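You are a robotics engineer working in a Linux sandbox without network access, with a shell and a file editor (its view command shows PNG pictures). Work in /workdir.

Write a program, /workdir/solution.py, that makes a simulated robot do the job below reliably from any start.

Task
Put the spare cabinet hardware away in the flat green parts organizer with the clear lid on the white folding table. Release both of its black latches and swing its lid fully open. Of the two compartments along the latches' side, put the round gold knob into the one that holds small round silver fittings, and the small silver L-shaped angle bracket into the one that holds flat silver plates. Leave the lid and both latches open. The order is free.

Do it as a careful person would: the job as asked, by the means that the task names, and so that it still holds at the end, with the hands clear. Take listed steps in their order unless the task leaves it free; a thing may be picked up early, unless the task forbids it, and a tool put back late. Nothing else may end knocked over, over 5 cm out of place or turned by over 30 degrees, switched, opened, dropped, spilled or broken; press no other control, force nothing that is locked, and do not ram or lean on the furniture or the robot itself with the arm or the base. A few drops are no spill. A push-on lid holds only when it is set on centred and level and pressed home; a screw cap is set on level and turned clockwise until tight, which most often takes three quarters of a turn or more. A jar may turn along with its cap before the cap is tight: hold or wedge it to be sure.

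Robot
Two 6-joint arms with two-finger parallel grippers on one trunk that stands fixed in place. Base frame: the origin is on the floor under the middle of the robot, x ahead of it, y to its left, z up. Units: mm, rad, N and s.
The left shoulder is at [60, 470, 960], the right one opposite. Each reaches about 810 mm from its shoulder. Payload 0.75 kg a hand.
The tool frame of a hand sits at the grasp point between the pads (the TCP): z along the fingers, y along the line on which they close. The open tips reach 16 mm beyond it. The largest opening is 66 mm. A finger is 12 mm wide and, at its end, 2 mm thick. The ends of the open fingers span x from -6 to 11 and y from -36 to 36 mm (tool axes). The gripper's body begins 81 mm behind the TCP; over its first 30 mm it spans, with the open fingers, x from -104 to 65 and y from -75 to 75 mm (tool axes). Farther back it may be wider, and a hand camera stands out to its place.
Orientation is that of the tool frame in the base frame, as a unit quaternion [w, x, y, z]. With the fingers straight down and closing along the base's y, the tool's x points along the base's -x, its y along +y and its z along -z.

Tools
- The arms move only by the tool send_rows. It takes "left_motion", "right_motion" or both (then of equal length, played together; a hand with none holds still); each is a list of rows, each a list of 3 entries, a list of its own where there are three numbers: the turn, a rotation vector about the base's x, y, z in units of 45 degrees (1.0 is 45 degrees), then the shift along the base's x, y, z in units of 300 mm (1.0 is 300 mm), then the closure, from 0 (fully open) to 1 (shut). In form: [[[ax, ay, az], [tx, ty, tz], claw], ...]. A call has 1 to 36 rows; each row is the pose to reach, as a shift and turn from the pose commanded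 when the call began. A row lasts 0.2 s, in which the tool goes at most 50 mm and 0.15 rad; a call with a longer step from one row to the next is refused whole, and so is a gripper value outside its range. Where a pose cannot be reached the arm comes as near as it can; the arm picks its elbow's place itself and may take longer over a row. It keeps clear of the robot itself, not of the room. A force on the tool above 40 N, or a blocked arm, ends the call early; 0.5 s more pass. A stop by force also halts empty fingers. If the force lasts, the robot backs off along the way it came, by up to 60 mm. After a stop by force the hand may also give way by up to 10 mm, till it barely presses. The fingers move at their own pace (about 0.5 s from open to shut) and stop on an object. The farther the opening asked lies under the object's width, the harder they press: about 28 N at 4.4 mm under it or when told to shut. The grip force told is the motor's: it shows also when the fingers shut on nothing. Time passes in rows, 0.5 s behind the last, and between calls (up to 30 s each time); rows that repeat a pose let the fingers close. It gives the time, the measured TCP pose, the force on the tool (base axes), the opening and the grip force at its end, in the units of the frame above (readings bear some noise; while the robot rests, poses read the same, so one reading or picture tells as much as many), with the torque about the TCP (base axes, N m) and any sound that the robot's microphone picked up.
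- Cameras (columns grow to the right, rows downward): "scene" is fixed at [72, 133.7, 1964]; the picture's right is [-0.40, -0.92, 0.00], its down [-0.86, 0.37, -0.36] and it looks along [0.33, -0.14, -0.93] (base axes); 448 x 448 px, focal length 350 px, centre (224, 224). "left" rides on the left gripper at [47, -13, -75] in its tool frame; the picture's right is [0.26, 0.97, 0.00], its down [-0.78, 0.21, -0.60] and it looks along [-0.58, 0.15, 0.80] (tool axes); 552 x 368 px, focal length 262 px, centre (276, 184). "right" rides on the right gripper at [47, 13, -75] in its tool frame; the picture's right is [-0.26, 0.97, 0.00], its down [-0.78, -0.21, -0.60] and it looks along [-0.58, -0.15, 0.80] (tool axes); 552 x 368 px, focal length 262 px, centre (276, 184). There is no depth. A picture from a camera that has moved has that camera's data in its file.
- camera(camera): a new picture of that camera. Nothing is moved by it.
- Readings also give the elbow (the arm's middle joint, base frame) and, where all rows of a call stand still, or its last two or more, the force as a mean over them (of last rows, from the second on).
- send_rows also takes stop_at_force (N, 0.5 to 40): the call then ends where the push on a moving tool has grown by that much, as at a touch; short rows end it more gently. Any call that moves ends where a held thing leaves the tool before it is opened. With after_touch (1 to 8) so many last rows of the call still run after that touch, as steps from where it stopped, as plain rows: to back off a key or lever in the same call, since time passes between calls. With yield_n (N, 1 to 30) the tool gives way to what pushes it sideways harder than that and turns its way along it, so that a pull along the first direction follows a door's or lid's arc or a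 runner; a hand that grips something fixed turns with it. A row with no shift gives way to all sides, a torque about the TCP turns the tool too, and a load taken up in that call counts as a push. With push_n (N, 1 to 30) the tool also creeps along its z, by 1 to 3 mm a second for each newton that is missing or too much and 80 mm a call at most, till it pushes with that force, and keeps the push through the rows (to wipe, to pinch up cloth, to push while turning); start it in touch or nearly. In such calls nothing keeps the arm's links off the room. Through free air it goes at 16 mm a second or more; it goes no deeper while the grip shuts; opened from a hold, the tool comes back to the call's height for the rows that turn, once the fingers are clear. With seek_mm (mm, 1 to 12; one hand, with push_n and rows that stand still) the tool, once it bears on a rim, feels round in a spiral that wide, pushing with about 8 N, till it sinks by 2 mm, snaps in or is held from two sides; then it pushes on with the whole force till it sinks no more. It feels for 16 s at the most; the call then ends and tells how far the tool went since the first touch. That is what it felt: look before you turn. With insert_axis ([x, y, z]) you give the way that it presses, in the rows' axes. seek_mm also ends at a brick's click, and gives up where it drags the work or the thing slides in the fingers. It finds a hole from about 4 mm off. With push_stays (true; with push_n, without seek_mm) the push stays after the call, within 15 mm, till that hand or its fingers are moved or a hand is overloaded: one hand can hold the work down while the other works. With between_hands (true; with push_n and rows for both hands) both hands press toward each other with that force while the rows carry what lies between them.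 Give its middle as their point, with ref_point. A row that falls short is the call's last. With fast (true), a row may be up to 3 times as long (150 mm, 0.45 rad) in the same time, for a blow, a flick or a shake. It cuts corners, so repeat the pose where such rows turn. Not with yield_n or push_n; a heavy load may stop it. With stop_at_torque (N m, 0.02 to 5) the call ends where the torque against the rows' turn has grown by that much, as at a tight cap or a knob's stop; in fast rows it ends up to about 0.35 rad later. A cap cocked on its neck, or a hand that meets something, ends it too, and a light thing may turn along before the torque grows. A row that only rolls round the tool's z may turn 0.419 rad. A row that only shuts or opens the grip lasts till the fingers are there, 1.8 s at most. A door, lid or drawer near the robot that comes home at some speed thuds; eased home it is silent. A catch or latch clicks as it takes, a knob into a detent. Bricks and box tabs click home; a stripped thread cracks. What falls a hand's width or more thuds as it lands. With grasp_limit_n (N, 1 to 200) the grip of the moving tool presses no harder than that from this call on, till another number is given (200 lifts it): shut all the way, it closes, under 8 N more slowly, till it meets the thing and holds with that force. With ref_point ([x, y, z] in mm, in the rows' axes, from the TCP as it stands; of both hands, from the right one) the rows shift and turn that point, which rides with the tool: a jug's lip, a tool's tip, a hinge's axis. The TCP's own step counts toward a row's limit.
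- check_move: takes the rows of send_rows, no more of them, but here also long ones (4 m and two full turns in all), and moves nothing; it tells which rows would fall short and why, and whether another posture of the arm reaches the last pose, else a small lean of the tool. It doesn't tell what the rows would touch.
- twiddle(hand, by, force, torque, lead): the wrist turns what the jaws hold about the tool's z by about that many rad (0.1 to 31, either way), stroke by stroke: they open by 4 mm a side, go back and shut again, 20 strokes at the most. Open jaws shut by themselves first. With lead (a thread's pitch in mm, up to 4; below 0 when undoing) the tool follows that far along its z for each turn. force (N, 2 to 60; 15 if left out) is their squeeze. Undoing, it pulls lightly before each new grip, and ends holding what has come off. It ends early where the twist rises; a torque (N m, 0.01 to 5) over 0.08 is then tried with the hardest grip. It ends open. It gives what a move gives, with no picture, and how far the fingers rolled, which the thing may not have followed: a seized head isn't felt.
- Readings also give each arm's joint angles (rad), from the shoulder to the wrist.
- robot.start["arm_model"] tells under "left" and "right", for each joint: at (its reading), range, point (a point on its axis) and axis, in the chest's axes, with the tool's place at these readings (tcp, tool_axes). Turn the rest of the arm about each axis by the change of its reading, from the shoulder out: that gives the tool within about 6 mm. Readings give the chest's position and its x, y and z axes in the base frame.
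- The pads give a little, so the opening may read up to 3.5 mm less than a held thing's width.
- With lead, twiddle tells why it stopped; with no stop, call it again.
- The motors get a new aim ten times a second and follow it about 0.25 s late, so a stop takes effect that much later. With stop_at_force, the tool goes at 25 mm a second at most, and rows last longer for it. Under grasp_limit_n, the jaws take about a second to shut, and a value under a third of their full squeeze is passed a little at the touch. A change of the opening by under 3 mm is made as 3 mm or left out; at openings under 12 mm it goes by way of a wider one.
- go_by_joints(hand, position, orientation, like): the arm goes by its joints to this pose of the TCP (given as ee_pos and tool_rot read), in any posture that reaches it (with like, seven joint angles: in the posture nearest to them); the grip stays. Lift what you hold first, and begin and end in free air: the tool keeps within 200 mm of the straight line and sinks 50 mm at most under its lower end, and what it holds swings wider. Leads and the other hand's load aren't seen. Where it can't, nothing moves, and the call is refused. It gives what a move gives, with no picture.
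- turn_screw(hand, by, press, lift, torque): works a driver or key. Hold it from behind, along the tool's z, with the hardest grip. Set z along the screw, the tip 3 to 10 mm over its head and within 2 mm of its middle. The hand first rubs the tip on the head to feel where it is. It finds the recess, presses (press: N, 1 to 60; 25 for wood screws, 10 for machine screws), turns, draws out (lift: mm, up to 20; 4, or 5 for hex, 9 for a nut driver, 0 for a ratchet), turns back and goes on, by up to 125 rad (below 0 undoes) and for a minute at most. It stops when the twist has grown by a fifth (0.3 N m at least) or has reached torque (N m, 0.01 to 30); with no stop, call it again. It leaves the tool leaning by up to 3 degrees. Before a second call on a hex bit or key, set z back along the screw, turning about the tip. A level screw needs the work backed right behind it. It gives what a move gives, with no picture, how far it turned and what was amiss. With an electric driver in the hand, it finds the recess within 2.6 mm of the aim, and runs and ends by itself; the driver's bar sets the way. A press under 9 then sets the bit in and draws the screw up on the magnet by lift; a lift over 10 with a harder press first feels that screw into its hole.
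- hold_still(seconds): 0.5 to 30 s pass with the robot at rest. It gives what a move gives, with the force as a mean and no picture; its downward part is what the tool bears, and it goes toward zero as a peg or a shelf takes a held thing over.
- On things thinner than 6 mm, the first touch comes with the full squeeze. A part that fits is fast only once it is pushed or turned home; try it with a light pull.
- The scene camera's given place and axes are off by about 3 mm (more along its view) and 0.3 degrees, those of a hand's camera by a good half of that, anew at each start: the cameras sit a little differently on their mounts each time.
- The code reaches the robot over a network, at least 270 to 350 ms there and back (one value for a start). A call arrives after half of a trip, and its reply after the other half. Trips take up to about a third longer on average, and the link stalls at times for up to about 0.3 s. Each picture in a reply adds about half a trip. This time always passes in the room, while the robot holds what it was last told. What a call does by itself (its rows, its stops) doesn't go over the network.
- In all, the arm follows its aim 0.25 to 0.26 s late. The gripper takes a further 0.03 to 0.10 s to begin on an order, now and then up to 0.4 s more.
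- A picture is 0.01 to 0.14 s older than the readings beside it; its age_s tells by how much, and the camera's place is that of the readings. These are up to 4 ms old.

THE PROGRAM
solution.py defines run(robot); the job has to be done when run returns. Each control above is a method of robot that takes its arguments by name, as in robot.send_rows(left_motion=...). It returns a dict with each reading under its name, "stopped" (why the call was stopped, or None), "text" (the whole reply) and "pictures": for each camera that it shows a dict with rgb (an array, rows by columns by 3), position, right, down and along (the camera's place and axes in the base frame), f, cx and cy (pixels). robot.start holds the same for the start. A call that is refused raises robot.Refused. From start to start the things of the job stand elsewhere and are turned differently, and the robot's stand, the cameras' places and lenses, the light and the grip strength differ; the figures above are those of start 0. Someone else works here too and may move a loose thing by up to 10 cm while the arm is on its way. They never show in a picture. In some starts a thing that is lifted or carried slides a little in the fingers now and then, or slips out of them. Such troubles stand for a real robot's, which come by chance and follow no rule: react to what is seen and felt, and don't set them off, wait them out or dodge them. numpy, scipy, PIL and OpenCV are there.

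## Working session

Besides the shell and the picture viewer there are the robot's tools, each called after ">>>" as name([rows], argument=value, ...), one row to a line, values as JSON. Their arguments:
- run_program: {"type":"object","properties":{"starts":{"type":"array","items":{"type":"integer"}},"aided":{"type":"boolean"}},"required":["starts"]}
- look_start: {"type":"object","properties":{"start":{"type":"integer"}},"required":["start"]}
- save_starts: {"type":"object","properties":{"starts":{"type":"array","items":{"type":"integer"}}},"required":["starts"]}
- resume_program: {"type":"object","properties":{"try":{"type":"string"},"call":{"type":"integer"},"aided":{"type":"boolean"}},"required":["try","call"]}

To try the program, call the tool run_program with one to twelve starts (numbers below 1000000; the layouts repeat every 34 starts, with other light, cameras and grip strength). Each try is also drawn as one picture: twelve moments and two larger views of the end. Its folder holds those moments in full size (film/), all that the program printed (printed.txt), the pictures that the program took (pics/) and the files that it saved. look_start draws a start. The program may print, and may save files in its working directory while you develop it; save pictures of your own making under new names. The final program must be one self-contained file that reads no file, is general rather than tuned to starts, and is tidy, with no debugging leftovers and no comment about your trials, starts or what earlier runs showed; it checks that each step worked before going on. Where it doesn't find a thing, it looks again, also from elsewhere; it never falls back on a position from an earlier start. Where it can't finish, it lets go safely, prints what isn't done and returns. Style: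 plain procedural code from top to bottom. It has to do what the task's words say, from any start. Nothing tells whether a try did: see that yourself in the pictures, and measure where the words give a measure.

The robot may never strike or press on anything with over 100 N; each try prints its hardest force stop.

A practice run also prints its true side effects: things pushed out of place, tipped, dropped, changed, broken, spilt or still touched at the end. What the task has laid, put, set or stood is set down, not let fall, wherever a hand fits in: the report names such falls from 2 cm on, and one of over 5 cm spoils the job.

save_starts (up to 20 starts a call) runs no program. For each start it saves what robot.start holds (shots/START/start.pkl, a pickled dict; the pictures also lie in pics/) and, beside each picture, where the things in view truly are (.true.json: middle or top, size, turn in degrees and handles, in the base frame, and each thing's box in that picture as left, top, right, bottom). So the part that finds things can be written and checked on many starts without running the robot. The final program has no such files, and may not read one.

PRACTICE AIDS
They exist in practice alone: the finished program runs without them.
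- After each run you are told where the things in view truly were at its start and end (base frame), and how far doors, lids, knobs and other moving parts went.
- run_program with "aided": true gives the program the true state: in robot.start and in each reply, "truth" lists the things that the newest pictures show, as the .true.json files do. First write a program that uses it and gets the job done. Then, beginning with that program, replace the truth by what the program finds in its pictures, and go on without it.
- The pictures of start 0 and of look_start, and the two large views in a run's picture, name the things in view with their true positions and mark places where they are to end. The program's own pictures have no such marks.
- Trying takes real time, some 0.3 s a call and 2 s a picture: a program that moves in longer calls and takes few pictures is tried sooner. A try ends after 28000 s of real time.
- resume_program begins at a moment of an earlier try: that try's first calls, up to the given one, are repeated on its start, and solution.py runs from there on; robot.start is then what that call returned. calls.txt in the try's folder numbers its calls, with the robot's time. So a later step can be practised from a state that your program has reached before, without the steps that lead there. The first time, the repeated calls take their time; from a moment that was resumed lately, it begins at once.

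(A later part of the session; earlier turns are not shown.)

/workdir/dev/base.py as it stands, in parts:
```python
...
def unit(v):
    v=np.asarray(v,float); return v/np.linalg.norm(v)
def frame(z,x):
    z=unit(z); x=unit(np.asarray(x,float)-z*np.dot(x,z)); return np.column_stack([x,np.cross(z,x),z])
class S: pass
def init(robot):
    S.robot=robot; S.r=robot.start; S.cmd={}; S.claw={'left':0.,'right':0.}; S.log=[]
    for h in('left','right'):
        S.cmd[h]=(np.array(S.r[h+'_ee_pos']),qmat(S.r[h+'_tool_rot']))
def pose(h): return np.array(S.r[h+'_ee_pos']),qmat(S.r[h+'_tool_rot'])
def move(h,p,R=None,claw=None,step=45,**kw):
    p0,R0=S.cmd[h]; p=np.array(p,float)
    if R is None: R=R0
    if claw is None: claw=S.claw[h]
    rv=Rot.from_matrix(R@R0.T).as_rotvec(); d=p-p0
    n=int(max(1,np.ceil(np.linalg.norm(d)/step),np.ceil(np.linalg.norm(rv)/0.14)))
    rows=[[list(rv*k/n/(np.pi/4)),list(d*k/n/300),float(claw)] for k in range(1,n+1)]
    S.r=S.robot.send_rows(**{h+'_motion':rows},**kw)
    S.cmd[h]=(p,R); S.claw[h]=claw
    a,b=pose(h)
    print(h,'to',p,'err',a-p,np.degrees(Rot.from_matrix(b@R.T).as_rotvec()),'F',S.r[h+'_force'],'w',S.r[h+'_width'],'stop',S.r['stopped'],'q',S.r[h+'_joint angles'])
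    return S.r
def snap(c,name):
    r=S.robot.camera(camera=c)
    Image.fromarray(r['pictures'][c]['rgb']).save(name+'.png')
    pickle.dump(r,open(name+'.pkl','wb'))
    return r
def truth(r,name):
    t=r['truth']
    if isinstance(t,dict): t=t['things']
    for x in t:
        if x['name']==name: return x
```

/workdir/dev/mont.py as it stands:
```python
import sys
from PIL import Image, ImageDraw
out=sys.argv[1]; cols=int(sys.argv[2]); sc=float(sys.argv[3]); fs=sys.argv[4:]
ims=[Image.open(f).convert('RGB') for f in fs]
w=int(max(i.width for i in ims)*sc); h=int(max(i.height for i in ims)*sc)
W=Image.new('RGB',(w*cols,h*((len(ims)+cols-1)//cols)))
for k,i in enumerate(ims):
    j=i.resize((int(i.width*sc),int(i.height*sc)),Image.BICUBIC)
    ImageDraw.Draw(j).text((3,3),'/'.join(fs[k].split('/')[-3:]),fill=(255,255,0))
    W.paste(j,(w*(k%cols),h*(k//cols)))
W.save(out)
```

View /workdir/dev/m.png

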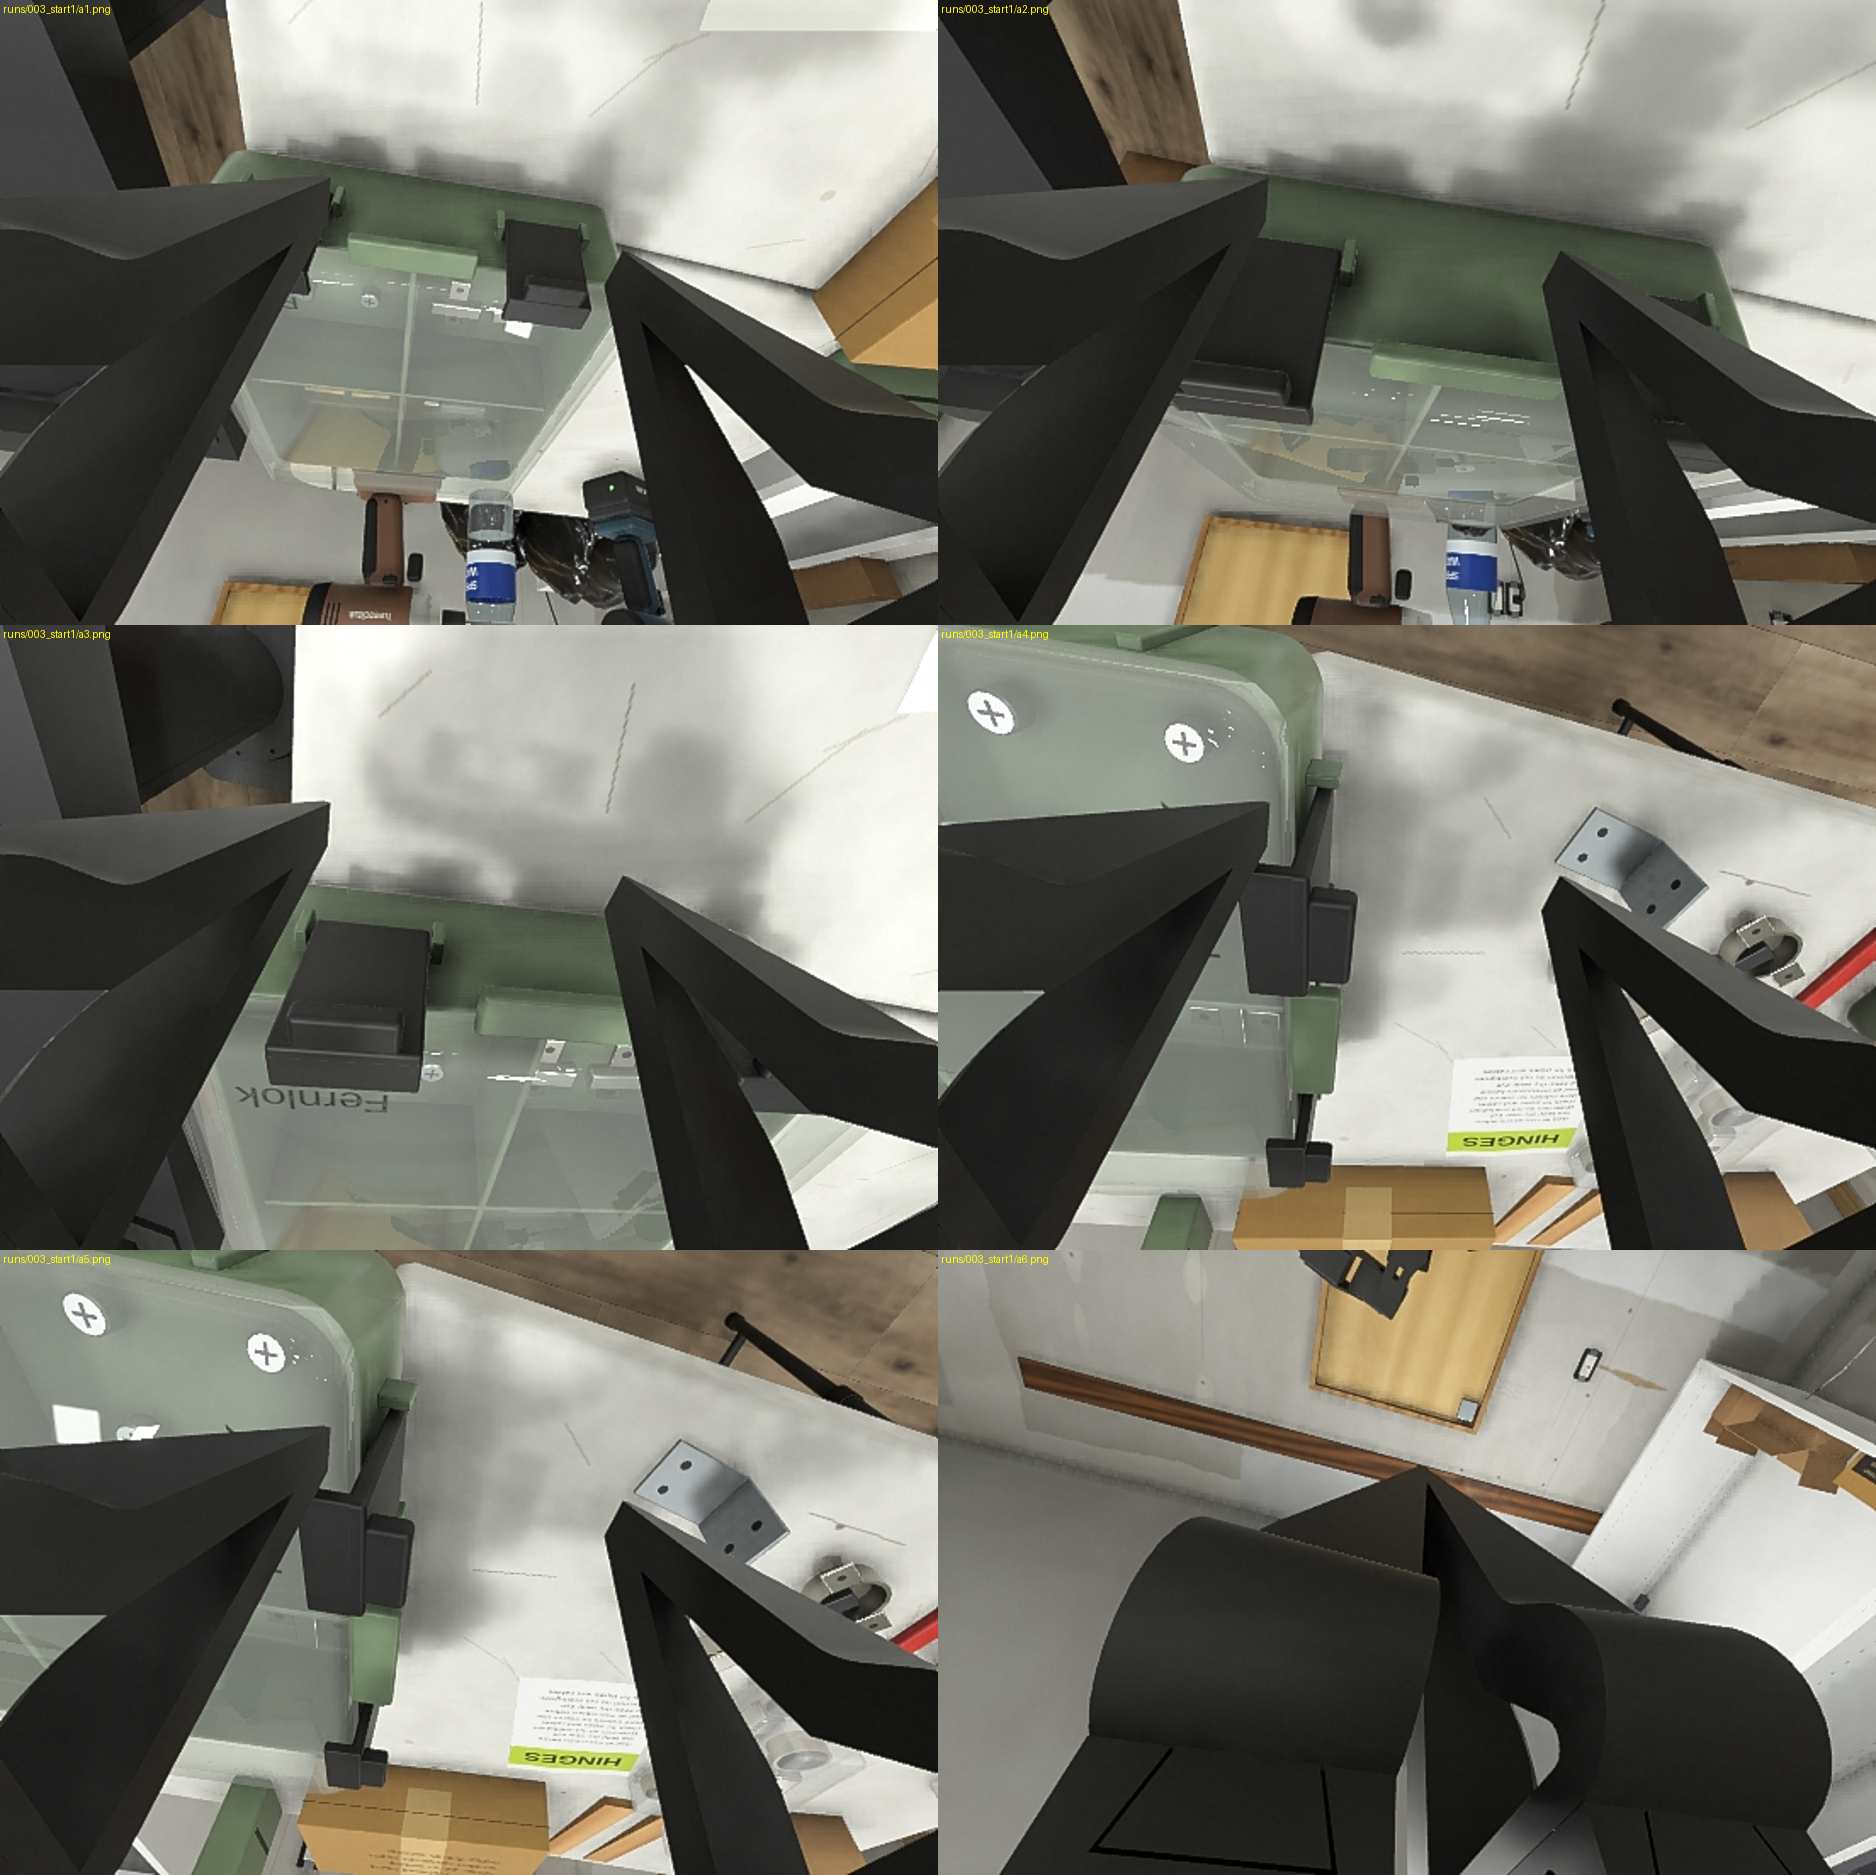

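View /workdir/dev/m2.png

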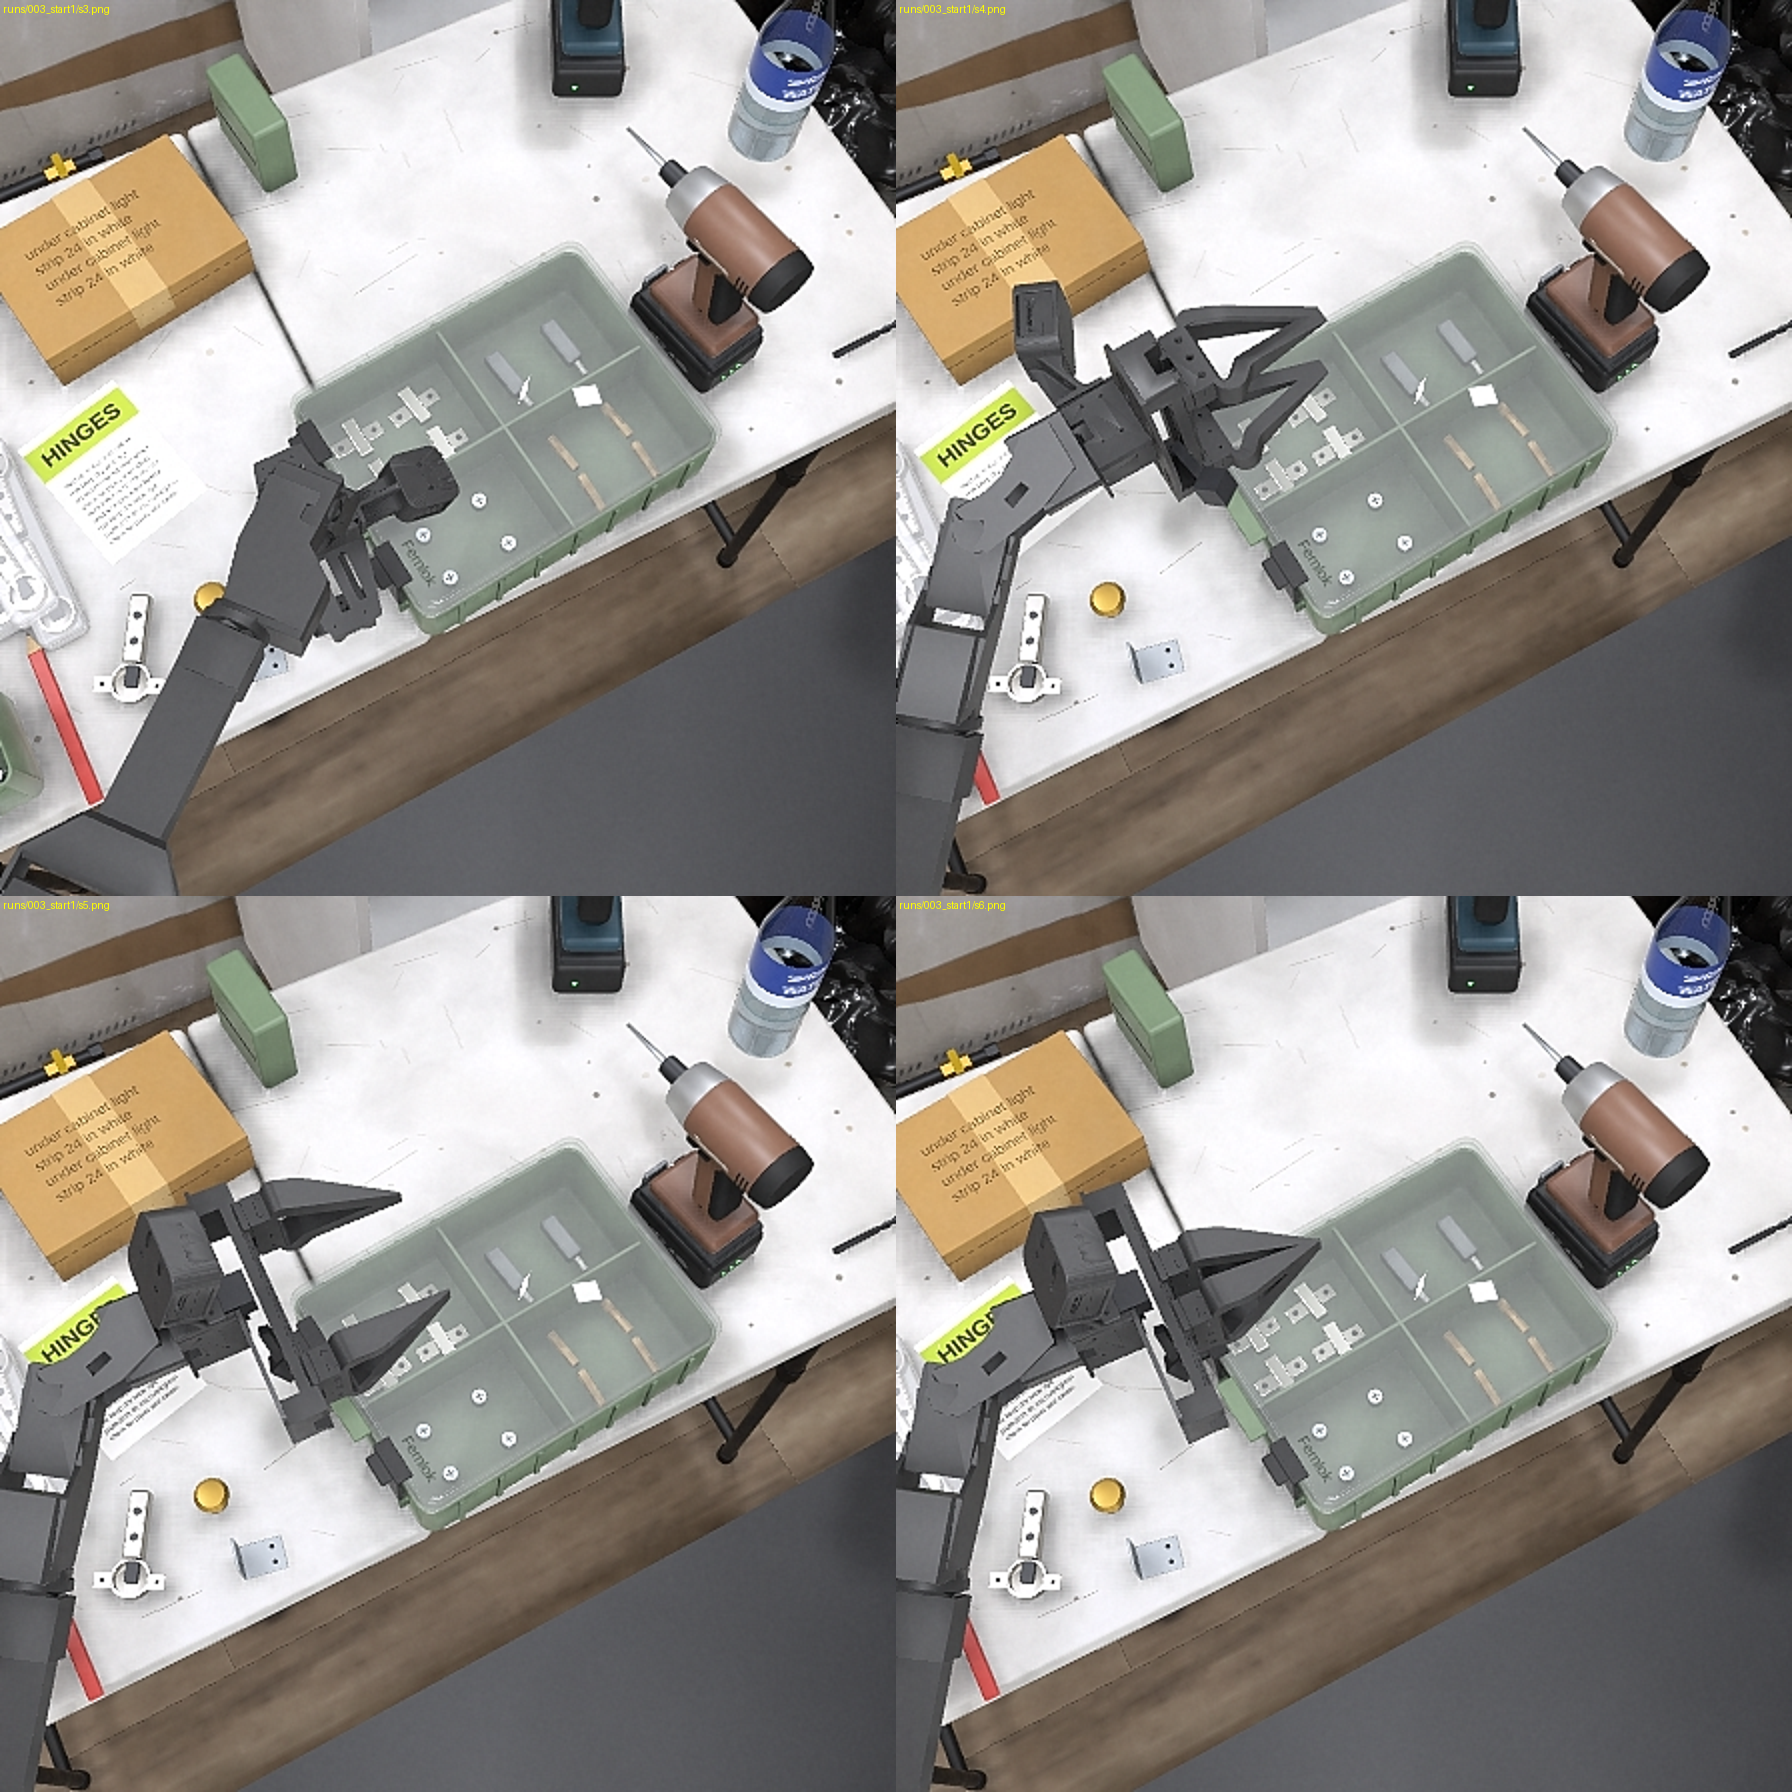

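View /workdir/runs/003_start1/film.png

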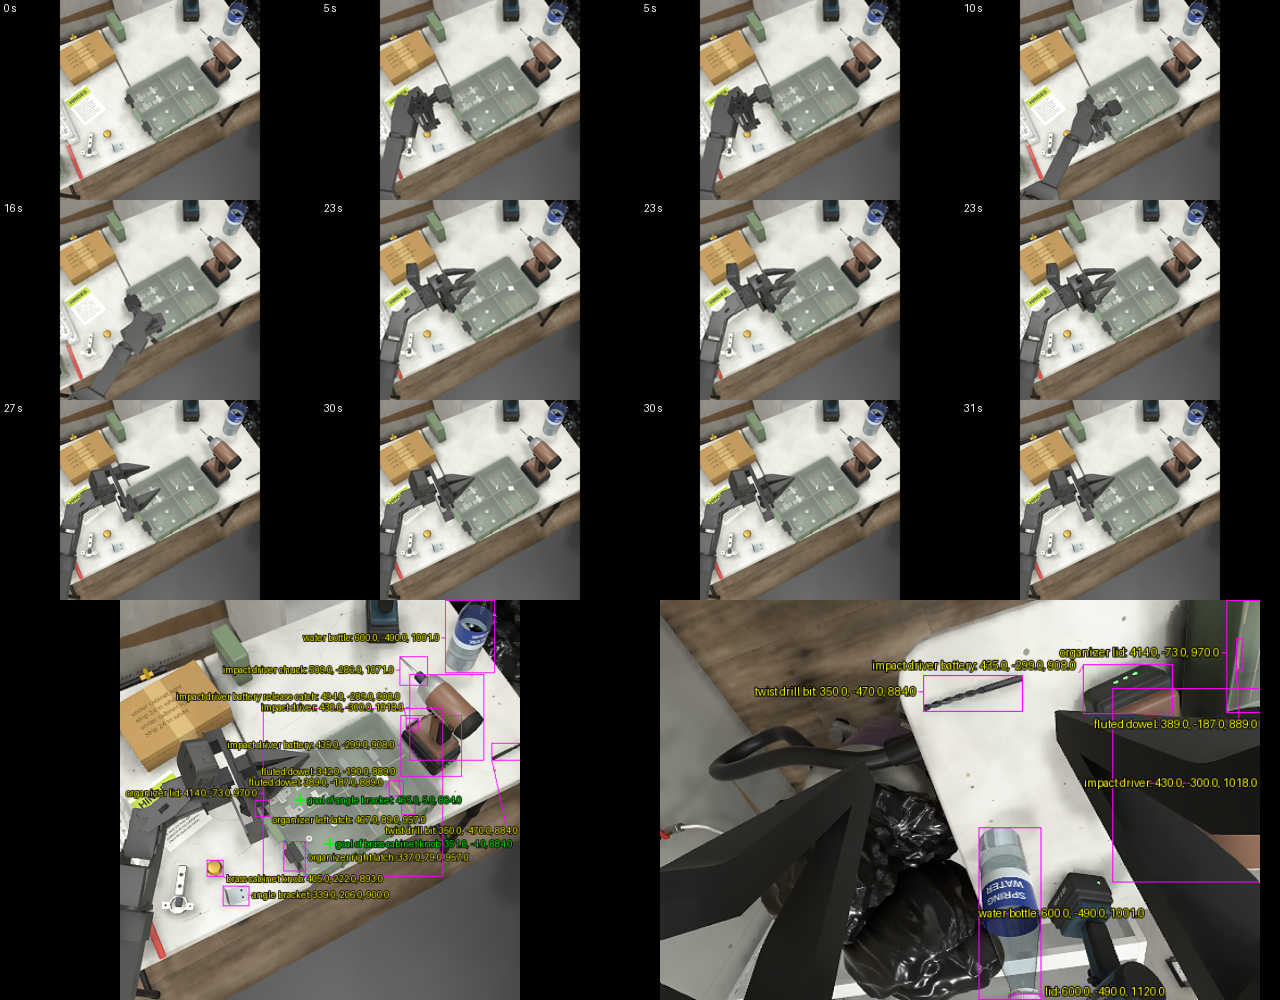

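```bash
cd /workdir; cat > dev/zoom.py <<'E'
import sys
from PIL import Image, ImageDraw
import numpy as np
def zoom(f,x0,y0,x1,y1,s,gamma=0.6,step=10):
    im=Image.open(f).convert('RGB')
    a=(255*(np.asarray(im)/255.)**gamma).astype('uint8')
    j=Image.fromarray(a).crop((x0,y0,x1,y1)).resize(((x1-x0)*s,(y1-y0)*s),Image.BICUBIC)
    d=ImageDraw.Draw(j)
    for x in range((x0//step+1)*step,x1,step):
        d.line([((x-x0)*s,0),((x-x0)*s,6)],fill=(255,0,0)); d.text(((x-x0)*s-8,7),str(x),fill=(255,0,0))
        for y in range((y0//step+1)*step,y1,step): d.ellipse([(x-x0)*s-1,(y-y0)*s-1,(x-x0)*s+1,(y-y0)*s+1],fill=(255,0,0))
    for y in range((y0//step+1)*step,y1,step): d.text((0,(y-y0)*s-5),str(y),fill=(255,0,0))
    return j
if __name__=='__main__':
    zoom(sys.argv[1],*map(int,sys.argv[2:7])).save('dev/z.png')
E
python3 - <<'E'
import sys; sys.path.insert(0,'dev')
from zoom import *
d='runs/003_start1/'
a=zoom(d+'a3.png',140,140,380,290,5); b=zoom(d+'a4.png',150,60,270,340,4)
W=Image.new('RGB',(1200+480,1120)); W.paste(a,(0,0)); W.paste(b,(1200,0)); W.paste(zoom(d+'a1.png',110,80,380,200,3),(0,755)); W.save('dev/z.png')
E
```

```text
(no output)
```

View /workdir/dev/z.png

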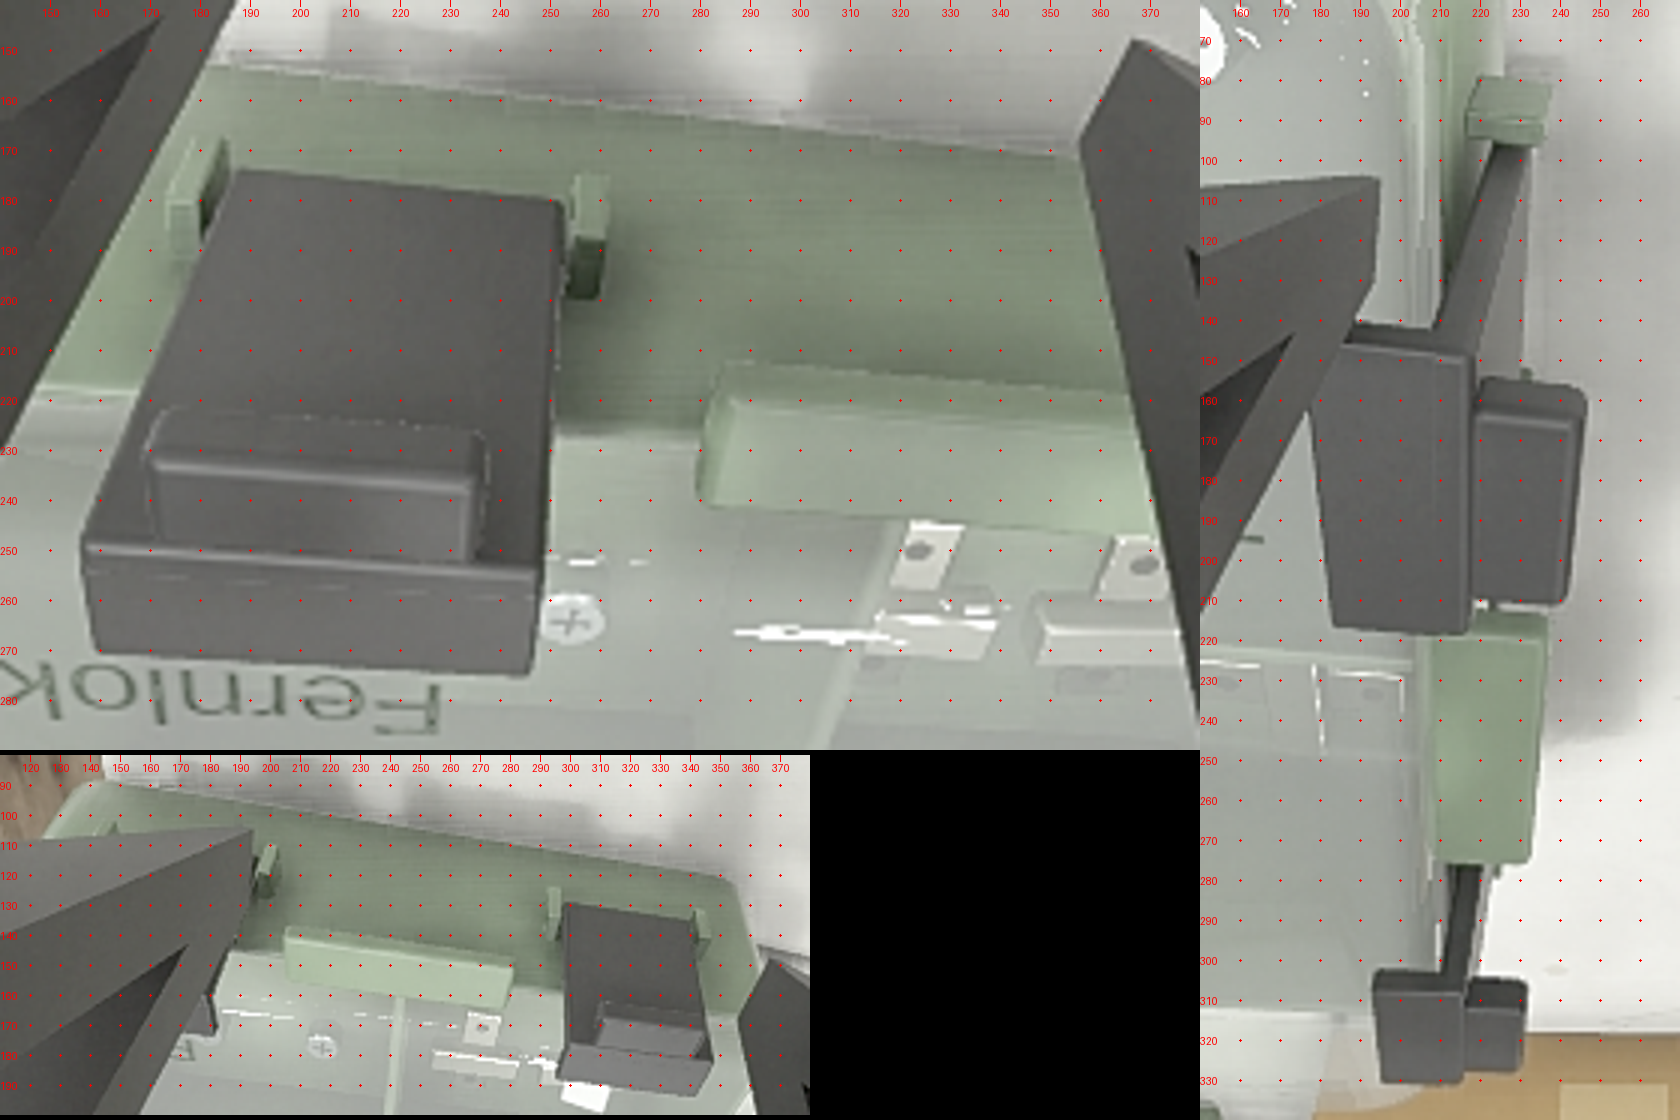

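```bash
cd /workdir; cat > dev/ba1.py <<'E'
import sys; sys.path.insert(0,'dev')
from base import *
from scipy.optimize import least_squares
d='runs/003_start1/'
P0=dict(w=20,uo=160,ui=142,zt=989,zb=922,wt=15,ut=170,ztt=979,ztb=971,wl=30,ul=170,zlt=965,zlb=957,uli=155,uw=150)
obs={'a3':[('uo,65+w,zb',186.5,173.5),('uo,65-w,zb',252.5,180),('uo,65+w,zt',156.5,249),('uo,65-w,zt',248,254.5),('ui,65+w,zt',159,270),('ui,65-w,zt',246,275.5),
('ut,65+wt,ztt',169.5,232.5),('ut,65-wt,ztt',235.5,237),('ut,65+wt,ztb',171.5,221.5),('ut,65-wt,ztb',237,226),('ul,wl,zlb',284,212),('ul,wl,zlt',284,219.5),('uli,wl,zlt',279.5,241),('uw,a1,880',182,153),('uw,a2,880',355,171.5)],
'a4':[('uo,65+w,zt',218,149),('uo,65-w,zt',217.5,218.5),('ui,65-w,zt',183,216.5),('ut,65+wt,ztt',246,166),('ut,65-wt,ztt',241,210.5),('ut,65+wt,ztb',246.5,157),('ul,-wl,zlt',232.5,275.5),('ul,wl,zlt',236.5,218),('uli,-wl,zlt',208.5,275),('ui,-65+w,zt',193,305.5),('ui,-65-w,zt',195,330.5),('uo,-65-w,zt',215.5,331),('ut,-65-wt,ztt',230.5,327.5),('ut,-65+wt,ztt',231.5,308)],
'a1':[('uo,-65+w,zb',297.5,128.5),('uo,-65-w,zb',341.5,135),('uo,-65+w,zt',297,177),('uo,-65-w,zt',347.5,183),('ui,-65+w,zt',295.5,187.5),('ui,-65-w,zt',342,193.5),('ul,wl,zlb',205.5,137),('ul,-wl,zlb',281,149),('uli,wl,zlt',205,155),('uli,-wl,zlt',278,164),('uw,a3,880',150,89),('uw,a4,880',345,119)]}
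P0.update(a1=80,a2=-40,a3=90,a4=-90)
ks=list(P0); cams={k:pickle.load(open(d+k+'.pkl','rb')) for k in obs}
Ro=Rot.from_euler('z',94.0,degrees=True).as_matrix(); o=np.array([414,-73,0.])
def res(x):
    P=dict(zip(ks,x)); r=[]
    for i,(k,ob) in enumerate(obs.items()):
        c=cams[k]['pictures']['left']; e=x[len(ks)+6*i:][:6]; tcp=np.array(cams[k]['left_ee_pos'])
        dR=Rot.from_rotvec(np.radians(e[:3])).as_matrix()
        Rc=dR@np.column_stack([c['right'],c['down'],c['along']]); pc=tcp+dR@(c['position']-tcp)+e[3:]
        for s,a,b in ob:
            X=Ro@np.array(eval(s,{},P))+o; q=Rc.T@(X-pc)
            r+=[q[0]/q[2]*c['f']+c['cx']-a,q[1]/q[2]*c['f']+c['cy']-b]
        r+=list(e[:3]/8)+list(e[3:]/20)
    r+=[(P['uo']+P['ut'])/2-165.5,(P['ztt']+P['ztb'])/2-975]
    return np.array(r)
s=least_squares(res,np.r_[[P0[k] for k in ks],np.zeros(18)])
print({k:round(float(v),1) for k,v in zip(ks,s.x)}); print(s.x[len(ks):].reshape(-1,6)); print(np.std(s.fun))
E
python3 dev/ba1.py
```

```text
Traceback (most recent call last):
  File "/workdir/dev/ba1.py", line 25, in <module>
    s=least_squares(res,np.r_[[P0[k] for k in ks],np.zeros(18)])
  File "/workdir/dev/ba1.py", line 16, in res
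    c=cams[k]['pictures']['left']; e=x[len(ks)+6*i:][:6]; tcp=np.array(cams[k]['left_ee_pos'])
                                                                       ~~~~~~~^^^^^^^^^^^^^^^
KeyError: 'left_ee_pos'
```

```bash
cd /workdir; python3 -c "
import pickle
r=pickle.load(open('runs/003_start1/a3.pkl','rb')); print(r.keys()); print({k:v for k,v in r['pictures']['left'].items() if k!='rgb'}); print(r['truth'])"
sed -i "s/tcp=np.array(cams\[k\]\['left_ee_pos'\])/tcp=c['position']+89*(0.012*c['right']-0.06*c['down']+c['along'])/" dev/ba1.py; python3 dev/ba1.py
```

```text
dict_keys(['stopped', 'text', 'taken', 'truth', 'pictures'])
{'position': array([ 346.5,  180.3, 1056.1]), 'right': array([ 0.9658,  0.2589, -0.0139]), 'down': array([ 0.2157, -0.7725,  0.5971]), 'along': array([ 0.1439, -0.5798, -0.802 ]), 'f': 262.4, 'cx': 276.0, 'cy': 184.0, 'age_s': 0.02}
[{'name': 'organizer left latch', 'centre': [467.0, 89.0, 957.0], 'handles': [[466.0, 96.0, 975.0]], 'moves': 'turns', 'axis': [-1.0, -0.07, 0.0], 'pivot': [467.0, 88.0, 925.0], 'now': 0.0, 'shut_open': [0.0, 60.0]}, {'name': 'organizer right latch', 'centre': [337.0, 79.0, 957.0], 'handles': [[337.0, 87.0, 975.0]], 'moves': 'turns', 'axis': [-1.0, -0.07, 0.0], 'pivot': [337.0, 79.0, 925.0], 'now': 0.0, 'shut_open': [0.0, 60.0]}, {'name': 'organizer lid', 'centre': [414.0, -73.0, 970.0], 'handles': [[402.0, 90.0, 961.0]], 'moves': 'turns', 'axis': [1.0, 0.07, 0.0], 'pivot': [426.0, -234.0, 954.0], 'now': -0.0, 'shut_open': [0.0, 105.0]}, {'name': 'brass cabinet knob', 'centre': [405.0, 222.0, 893.0], 'size': [31.0, 29.0, 27.0], 'yaw': 88.0, 'tilt': 0, 'foot_top_z': [880.0, 907.0]}, {'name': "organizer's front right compartment", 'top': [351.0, -3.0, 884.0], 'size': [100.0, 136.0], 'yaw': -174.0}, {'name': 'angle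 bracket', 'centre': [339.0, 206.0, 900.0], 'size': [40.0, 30.0, 40.0], 'yaw': -102.0, 'tilt': 0, 'foot_top_z': [880.0, 920.0]}, {'name': 'cam fitting', 'centre': [372.0, 28.0, 890.0], 'size': [15.0, 15.0, 12.0], 'yaw': -171.0, 'tilt': 0, 'foot_top_z': [884.0, 896.0]}, {'name': 'cam fitting', 'centre': [325.0, 26.0, 890.0], 'size': [15.0, 15.0, 12.0], 'yaw': -178.0, 'tilt': 0, 'foot_top_z': [884.0, 896.0]}, {'name': 'hinge mounting plate', 'centre': [439.0, 34.0, 889.0], 'size': [40.0, 52.0, 10.0], 'yaw': -174.0, 'tilt': 0, 'foot_top_z': [884.0, 894.0]}, {'name': 'hinge mounting plate', 'centre': [487.0, 38.0, 889.0], 'size': [40.0, 52.0, 10.0], 'yaw': -176.0, 'tilt': 0, 'foot_top_z': [884.0, 894.0]}, {'name': 'cam fitting', 'centre': [377.0, -32.0, 890.0], 'size': [15.0, 15.0, 12.0], 'yaw': 179.0, 'tilt': 0, 'foot_top_z': [884.0, 896.0]}, {'name': 'cam fitting', 'centre': [329.0, -36.0, 890.0], 'size': [15.0, 15.0, 12.0], 'yaw': -177.0, 'tilt': 0, 'foot_top_z': [884.0, 896.0]}, {'name': 'cup hinge', 'centre': [400.0, 300.0, 888.0], 'size': [96.0, 34.0, 17.0], 'yaw': -30.0, 'tilt': 0, 'foot_top_z': [880.0, 897.0]}, {'name': 'hinge mounting plate', 'centre': [443.0, -29.0, 889.0], 'size': [40.0, 52.0, 10.0], 'yaw': -177.0, 'tilt': 0, 'foot_top_z': [884.0, 894.0]}, {'name': 'hinge mounting plate', 'centre': [492.0, -24.0, 889.0], 'size': [40.0, 52.0, 10.0], 'yaw': -171.0, 'tilt': 0, 'foot_top_z': [884.0, 894.0]}, {'name': 'parts organizer', 'centre': [414.0, -71.0, 916.0], 'size': [241.0, 320.0, 72.0], 'yaw': -176.0, 'tilt': 0, 'foot_top_z': [880.0, 952.0]}]
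{'w': 20.0, 'uo': 159.8, 'ui': 144.0, 'zt': 978.0, 'zb': 922.5, 'wt': 13.6, 'ut': 171.3, 'ztt': 978.0, 'ztb': 972.0, 'wl': 29.6, 'ul': 169.4, 'zlt': 963.2, 'zlb': 959.1, 'uli': 153.3, 'uw': 146.2, 'a1': 98.5, 'a2': -37.6, 'a3': 102.8, 'a4': -98.2}
[[-0.72 -3.   -2.45  1.58 -1.25 -3.49]
 [ 3.17 -2.15 -2.37 -0.98 -5.33  2.7 ]
 [-0.29 -2.09 -2.53  3.86  2.23 -7.07]]
0.5382447853183087
```

```bash
cd /workdir; python3 - <<'E'
s=open('dev/base.py').read()
s=s.replace("S.cmd[h]=(p,R); S.claw[h]=claw\n","S.cmd[h]=(p,R); S.claw[h]=claw\n    if S.r['stopped']: S.cmd[h]=pose(h)\n")
s=s.replace("    pickle.dump(r,","    r=dict(r); r['state']={k:v for k,v in S.r.items() if k not in('pictures','text','truth')}\n    pickle.dump(r,")
s+='''
def parts(r):
    return [(x['name'][10:],x.get('now')) if 'now' in x else (x['name'],x['centre'],x['yaw']) for x in r['truth'] if x['name'].startswith('organizer ') or x['name']=='parts organizer']
CAM={'left':np.array([[.26,.97,0],[-.78,.21,-.6],[-.58,.15,.8]]).T,'right':np.array([[-.26,.97,0],[-.78,-.21,-.6],[-.58,-.15,.8]]).T}
def org(r):
    l=truth(r,'organizer lid'); a=np.array(l['axis']); u=unit([-a[1],a[0],0]); v=np.cross([0,0,1],u)
    o=np.array(l['pivot'])+161*u; o[2]=0
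    return o,np.column_stack([u,v,[0,0,1]])
'''
open('dev/base.py','w').write(s)
E
cat dev/base.py > solution.py; cat >> solution.py <<'E'
def run(robot):
    init(robot)
    o,Ro=org(robot.start); u,v,z=Ro.T
    W=lambda *p:o+Ro@np.array(p,float)
    D=frame([0,0,-1],[-1,0,0])
    move('left',[400,130,1200],D,claw=1)
    R=frame([0.1,0.8,-0.4],[0,-0.5,-1])
    move('right',[380,-200,1300],R)
    move('right',[400,-60,1300],frame([0,0.8,-0.6],[0,-0.6,-0.8]))
    snap('right','g1')
    move('left',[400,130,1200],frame([0,0,-1],[0,1,0]))
    snap('right','g2')
    move('left',[400,130,1200],claw=0)
    snap('right','g3')
    move('right',[380,-200,1300],R)
    move('right',[300,-470,1200],D)
    # latch
    R=frame([0,0,-1],u)
    move('left',W(125,65,1020),R,claw=1)
    snap('scene','l0')
    move('left',W(125,65,995),R,step=10)
    move('left',W(125,65,985),R,step=5)
    for k,(uu,zz) in enumerate([(135,985),(145,985),(155,985),(165,985),(175,983),(185,980),(195,975),(205,972)]):
        move('left',W(uu,65,zz),R,step=5)
        print(uu,parts(snap('scene','l%d'%(k+1))))
    move('left',W(200,65,1040),R)
    print(parts(snap('scene','l9')))
E
```

```text
(no output)
```

>>> run_program(starts=[1], aided=true)

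```text
start 1: the program ran to its end; ended at 44 s after 32 calls; force stops 0; side effects: none; picture: runs/004_start1/film.png
truly, at the start (base frame, mm): organizer left latch middle [467.0, 89.0, 957.0], turned to 0.0 degrees (shut 0.0, open 60.0); organizer right latch middle [337.0, 79.0, 957.0], turned to 0.0 degrees (shut 0.0, open 60.0); organizer lid middle [414.0, -73.0, 970.0], turned to -0.0 degrees (shut 0.0, open 105.0); brass cabinet knob middle [405.0, 222.0, 893.0], turned 88.0 degrees; organizer's front right compartment top [351.0, -3.0, 884.0], turned -174.0 degrees; angle bracket middle [339.0, 206.0, 900.0], turned -102.0 degrees; green parts cup middle [370.0, 460.0, 935.0], turned -90.0 degrees; impact driver middle [430.0, -300.0, 1018.0], turned 10.0 degrees; cam fitting middle [355.0, 475.0, 890.0], turned -95.0 degrees; cam fitting middle [354.0, 446.0, 890.0], turned -88.0 degrees; twist drill bit middle [350.0, -470.0, 884.0], turned -90.0 degrees; cam fitting middle [385.0, 475.0, 890.0], turned -93.0 degrees; cam fitting middle [386.0, 444.0, 890.0], turned -93.0 degrees; impact driver chuck middle [509.0, -286.0, 1071.0], turned to 0.0 degrees (shut 0.0, open 360.0); carpenter pencil middle [367.0, 380.0, 883.0], turned 0.0 degrees; lid middle [600.0, -490.0, 1120.0], turned -90.0 degrees
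truly, at the end (base frame, mm): organizer left latch middle [467.0, 89.0, 957.0], turned to 0.0 degrees (shut 0.0, open 60.0); organizer right latch middle [337.0, 79.0, 957.0], turned to 0.0 degrees (shut 0.0, open 60.0); organizer lid middle [414.0, -73.0, 970.0], turned to -0.0 degrees (shut 0.0, open 105.0); brass cabinet knob middle [405.0, 222.0, 893.0], turned 88.0 degrees; organizer's front right compartment top [351.0, -3.0, 884.0], turned -174.0 degrees; angle bracket middle [339.0, 206.0, 900.0], turned -102.0 degrees; cup hinge middle [400.0, 300.0, 888.0], turned -30.0 degrees; cam fitting middle [325.0, 26.0, 890.0], turned -178.0 degrees; cam fitting middle [372.0, 28.0, 890.0], turned -171.0 degrees; carpenter pencil middle [367.0, 380.0, 883.0], turned 0.0 degrees; hinge mounting plate middle [439.0, 34.0, 889.0], turned -174.0 degrees; cam fitting middle [329.0, -36.0, 890.0], turned -177.0 degrees; hinge mounting plate middle [487.0, 38.0, 889.0], turned -176.0 degrees; cam fitting middle [377.0, -32.0, 890.0], turned 179.0 degrees; cam fitting middle [354.0, 446.0, 890.0], turned -88.0 degrees; hinge mounting plate middle [443.0, -29.0, 889.0], turned -177.0 degrees
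truly, parts that move: organizer left latch turns from 0 (shut) to 60 (open) degrees: 0 at the start, 0 to 0 on the way, 0 at the end; organizer right latch turns from 0 (shut) to 60 (open) degrees: 0 at the start, 0 to 0 on the way, 0 at the end; organizer lid turns from 0 (shut) to 105 (open) degrees: -0 at the start, -0 to -0 on the way, -0 at the end; impact driver chuck turns from 0 (shut) to 360 (open) degrees: 0 at the start, 0 to 0 on the way, 0 at the end
, 0.0, 1.452, 0.007, 1.414, -0.574]
left to [341.19  46.76 985.  ] err [-22.69  73.14  -7.9 ] [-0.49  0.15 -0.19] F [4.1, -3.6, 7.4] w 0.0 stop None q [0.932, 0.278, 0.0, 1.478, 0.007, 1.381, -0.574]
left to [340.49  56.74 985.  ] err [-23.99  70.86 -19.6 ] [ 0.69  1.08 -0.19] F [10.0, -14.3, 3.4] w 0.0 stop None q [0.925, 0.278, 0.0, 1.517, 0.007, 1.368, -0.581]
135 [('left latch', 0.0), ('right latch', 0.0), ('lid', -0.0), ('parts organizer', [414.0, -71.0, 916.0], -176.0)]
left to [339.79  66.71 985.  ] err [-23.29  70.39 -21.7 ] [ 1.    1.41 -0.19] F [11.8, -16.4, 3.4] w 0.0 stop None q [0.911, 0.26, 0.0, 1.552, 0.007, 1.358, -0.595]
145 [('left latch', 0.0), ('right latch', 0.0), ('lid', -0.0), ('parts organizer', [414.0, -71.0, 916.0], -176.0)]
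left to [339.09  76.69 985.  ] err [-23.69  71.61 -21.5 ] [ 1.    1.41 -0.19] F [10.8, -16.3, 2.7] w 0.0 stop None q [0.897, 0.23, 0.0, 1.595, 0.007, 1.346, -0.611]
155 [('left latch', 0.0), ('right latch', 0.0), ('lid', -0.0), ('parts organizer', [414.0, -71.0, 916.0], -176.0)]
left to [338.39  86.67 985.  ] err [-23.69  71.73 -21.5 ] [ 0.93  1.33 -0.19] F [11.4, -15.3, 2.2] w 0.0 stop None q [0.881, 0.202, 0.0, 1.635, 0.007, 1.333, -0.625]
165 [('left latch', 0.0), ('right latch', 0.0), ('lid', -0.0), ('parts organizer', [414.0, -71.0, 916.0], -176.0)]
left to [337.7   96.64 983.  ] err [-23.7   71.66 -20.  ] [ 0.93  1.33 -0.19] F [11.3, -14.9, 2.4] w 0.0 stop None q [0.867, 0.178, 0.0, 1.67, 0.007, 1.321, -0.641]
175 [('left latch', 0.0), ('lid', -0.0), ('parts organizer', [414.0, -71.0, 916.0], -176.0)]
left to [337.   106.62 980.  ] err [-23.9   71.58 -19.3 ] [ 0.84  1.41 -0.19] F [10.4, -15.3, 2.7] w 0.0 stop None q [0.852, 0.154, 0.0, 1.712, 0.007, 1.302, -0.654]
185 [('left latch', 0.0), ('lid', -0.0), ('parts organizer', [414.0, -71.0, 916.0], -176.0)]
left to [336.3  116.59 975.  ] err [-23.5   71.61 -18.6 ] [ 0.84  1.41 -0.19] F [10.9, -14.7, 2.0] w 0.0 stop None q [0.836, 0.133, 0.0, 1.754, 0.007, 1.281, -0.672]
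195 [('left latch', 0.0), ('lid', -0.0)]
left to [335.6  126.57 972.  ] err [-22.6   72.23 -18.8 ] [ 0.68  1.4  -0.19] F [11.1, -13.4, 2.4] w 0.0 stop None q [0.817, 0.112, 0.0, 1.794, 0.009, 1.262, -0.691]
205 [('left latch', 0.0), ('right latch', 0.0), ('lid', -0.0)]
left to [ 335.95  121.58 1040.  ] err [-23.15  74.22 -26.  ] [ 1.08  1.66 -0.03] F [-0.8, 2.7, -9.0] w 0.0 stop None q [0.822, 0.079, 0.0, 1.63, 0.007, 1.47, -0.682]
[('left latch', 0.0), ('right latch', 0.0), ('lid', -0.0)]
```

```bash
cd /workdir; d=runs/004_start1; head -12 $d/printed.txt; python3 dev/mont.py dev/m.png 2 1.7 $d/g1.png $d/g2.png $d/g3.png $d/l0.png
```

```text
left to [ 400.  130. 1200.] err [-20.6  72.5 -14.1] [0.46 0.34 0.11] F [-13.8, 12.8, -15.3] w 0.0 stop None q [0.698, 0.408, 0.0, 0.545, -0.003, 2.197, 0.698]
right to [ 380. -200. 1300.] err [-1.2 -3.3 -5. ] [-0.06  1.09 -0.53] F [-12.4, -4.7, -12.4] w 65.9 stop None q [0.293, -0.079, 0.0, 1.236, 0.972, 1.421, -1.045]
right to [ 400.  -60. 1300.] err [ -1.8 -22.   -3.9] [ 1.96 -0.14 -1.16] F [-13.8, -11.1, -14.7] w 65.9 stop None q [0.59, 0.459, 0.0, 0.346, 0.737, 1.628, -0.635]
left to [ 400.  130. 1200.] err [-21.7  70.4 -14.6] [-0.16  0.81  0.32] F [0.9, -2.2, 3.8] w 0.0 stop None q [0.698, 0.41, 0.0, 0.543, 0.014, 2.199, -0.86]
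left to [ 400.  130. 1200.] err [-21.2  70.8 -14.8] [0.   0.65 0.32] F [-1.5, 2.0, -1.6] w 65.9 stop None q [0.698, 0.41, 0.0, 0.543, 0.01, 2.197, -0.864]
right to [ 380. -200. 1300.] err [  6.4 -17.9 -11. ] [ 1.47  0.91 -0.94] F [15.6, 4.8, 10.4] w 65.9 stop None q [0.237, -0.091, 0.0, 1.288, 1.025, 1.421, -1.107]
right to [ 300. -470. 1200.] err [ -3.2 -21.4   4.6] [-1.03 -3.09  0.57] F [0.6, 1.0, 4.7] w 65.9 stop None q [-0.08, -0.321, 0.0, 1.403, -0.014, 2.005, -0.096]
left to [ 341.19   46.76 1020.  ] err [-21.89  73.04 -14.6 ] [-0.02  0.49 -0.19] F [7.6, -8.4, 5.9] w 0.0 stop None q [0.93, 0.272, 0.0, 1.391, 0.007, 1.484, -0.576]
left to [341.19  46.76 995.  ] err [-22.49  73.04  -7.8 ] [-0.41  0.23 -0.19] F [2.3, -3.6, 6.3] w 0.0 stop None q [0.932, 0.272, 0.0, 1.452, 0.007, 1.414, -0.574]
left to [341.19  46.76 985.  ] err [-22.69  73.14  -7.9 ] [-0.49  0.15 -0.19] F [4.1, -3.6, 7.4] w 0.0 stop None q [0.932, 0.278, 0.0, 1.478, 0.007, 1.381, -0.574]
left to [340.49  56.74 985.  ] err [-23.99  70.86 -19.6 ] [ 0.69  1.08 -0.19] F [10.0, -14.3, 3.4] w 0.0 stop None q [0.925, 0.278, 0.0, 1.517, 0.007, 1.368, -0.581]
135 [('left latch', 0.0), ('right latch', 0.0), ('lid', -0.0), ('parts organizer', [414.0, -71.0, 916.0], -176.0)]
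```

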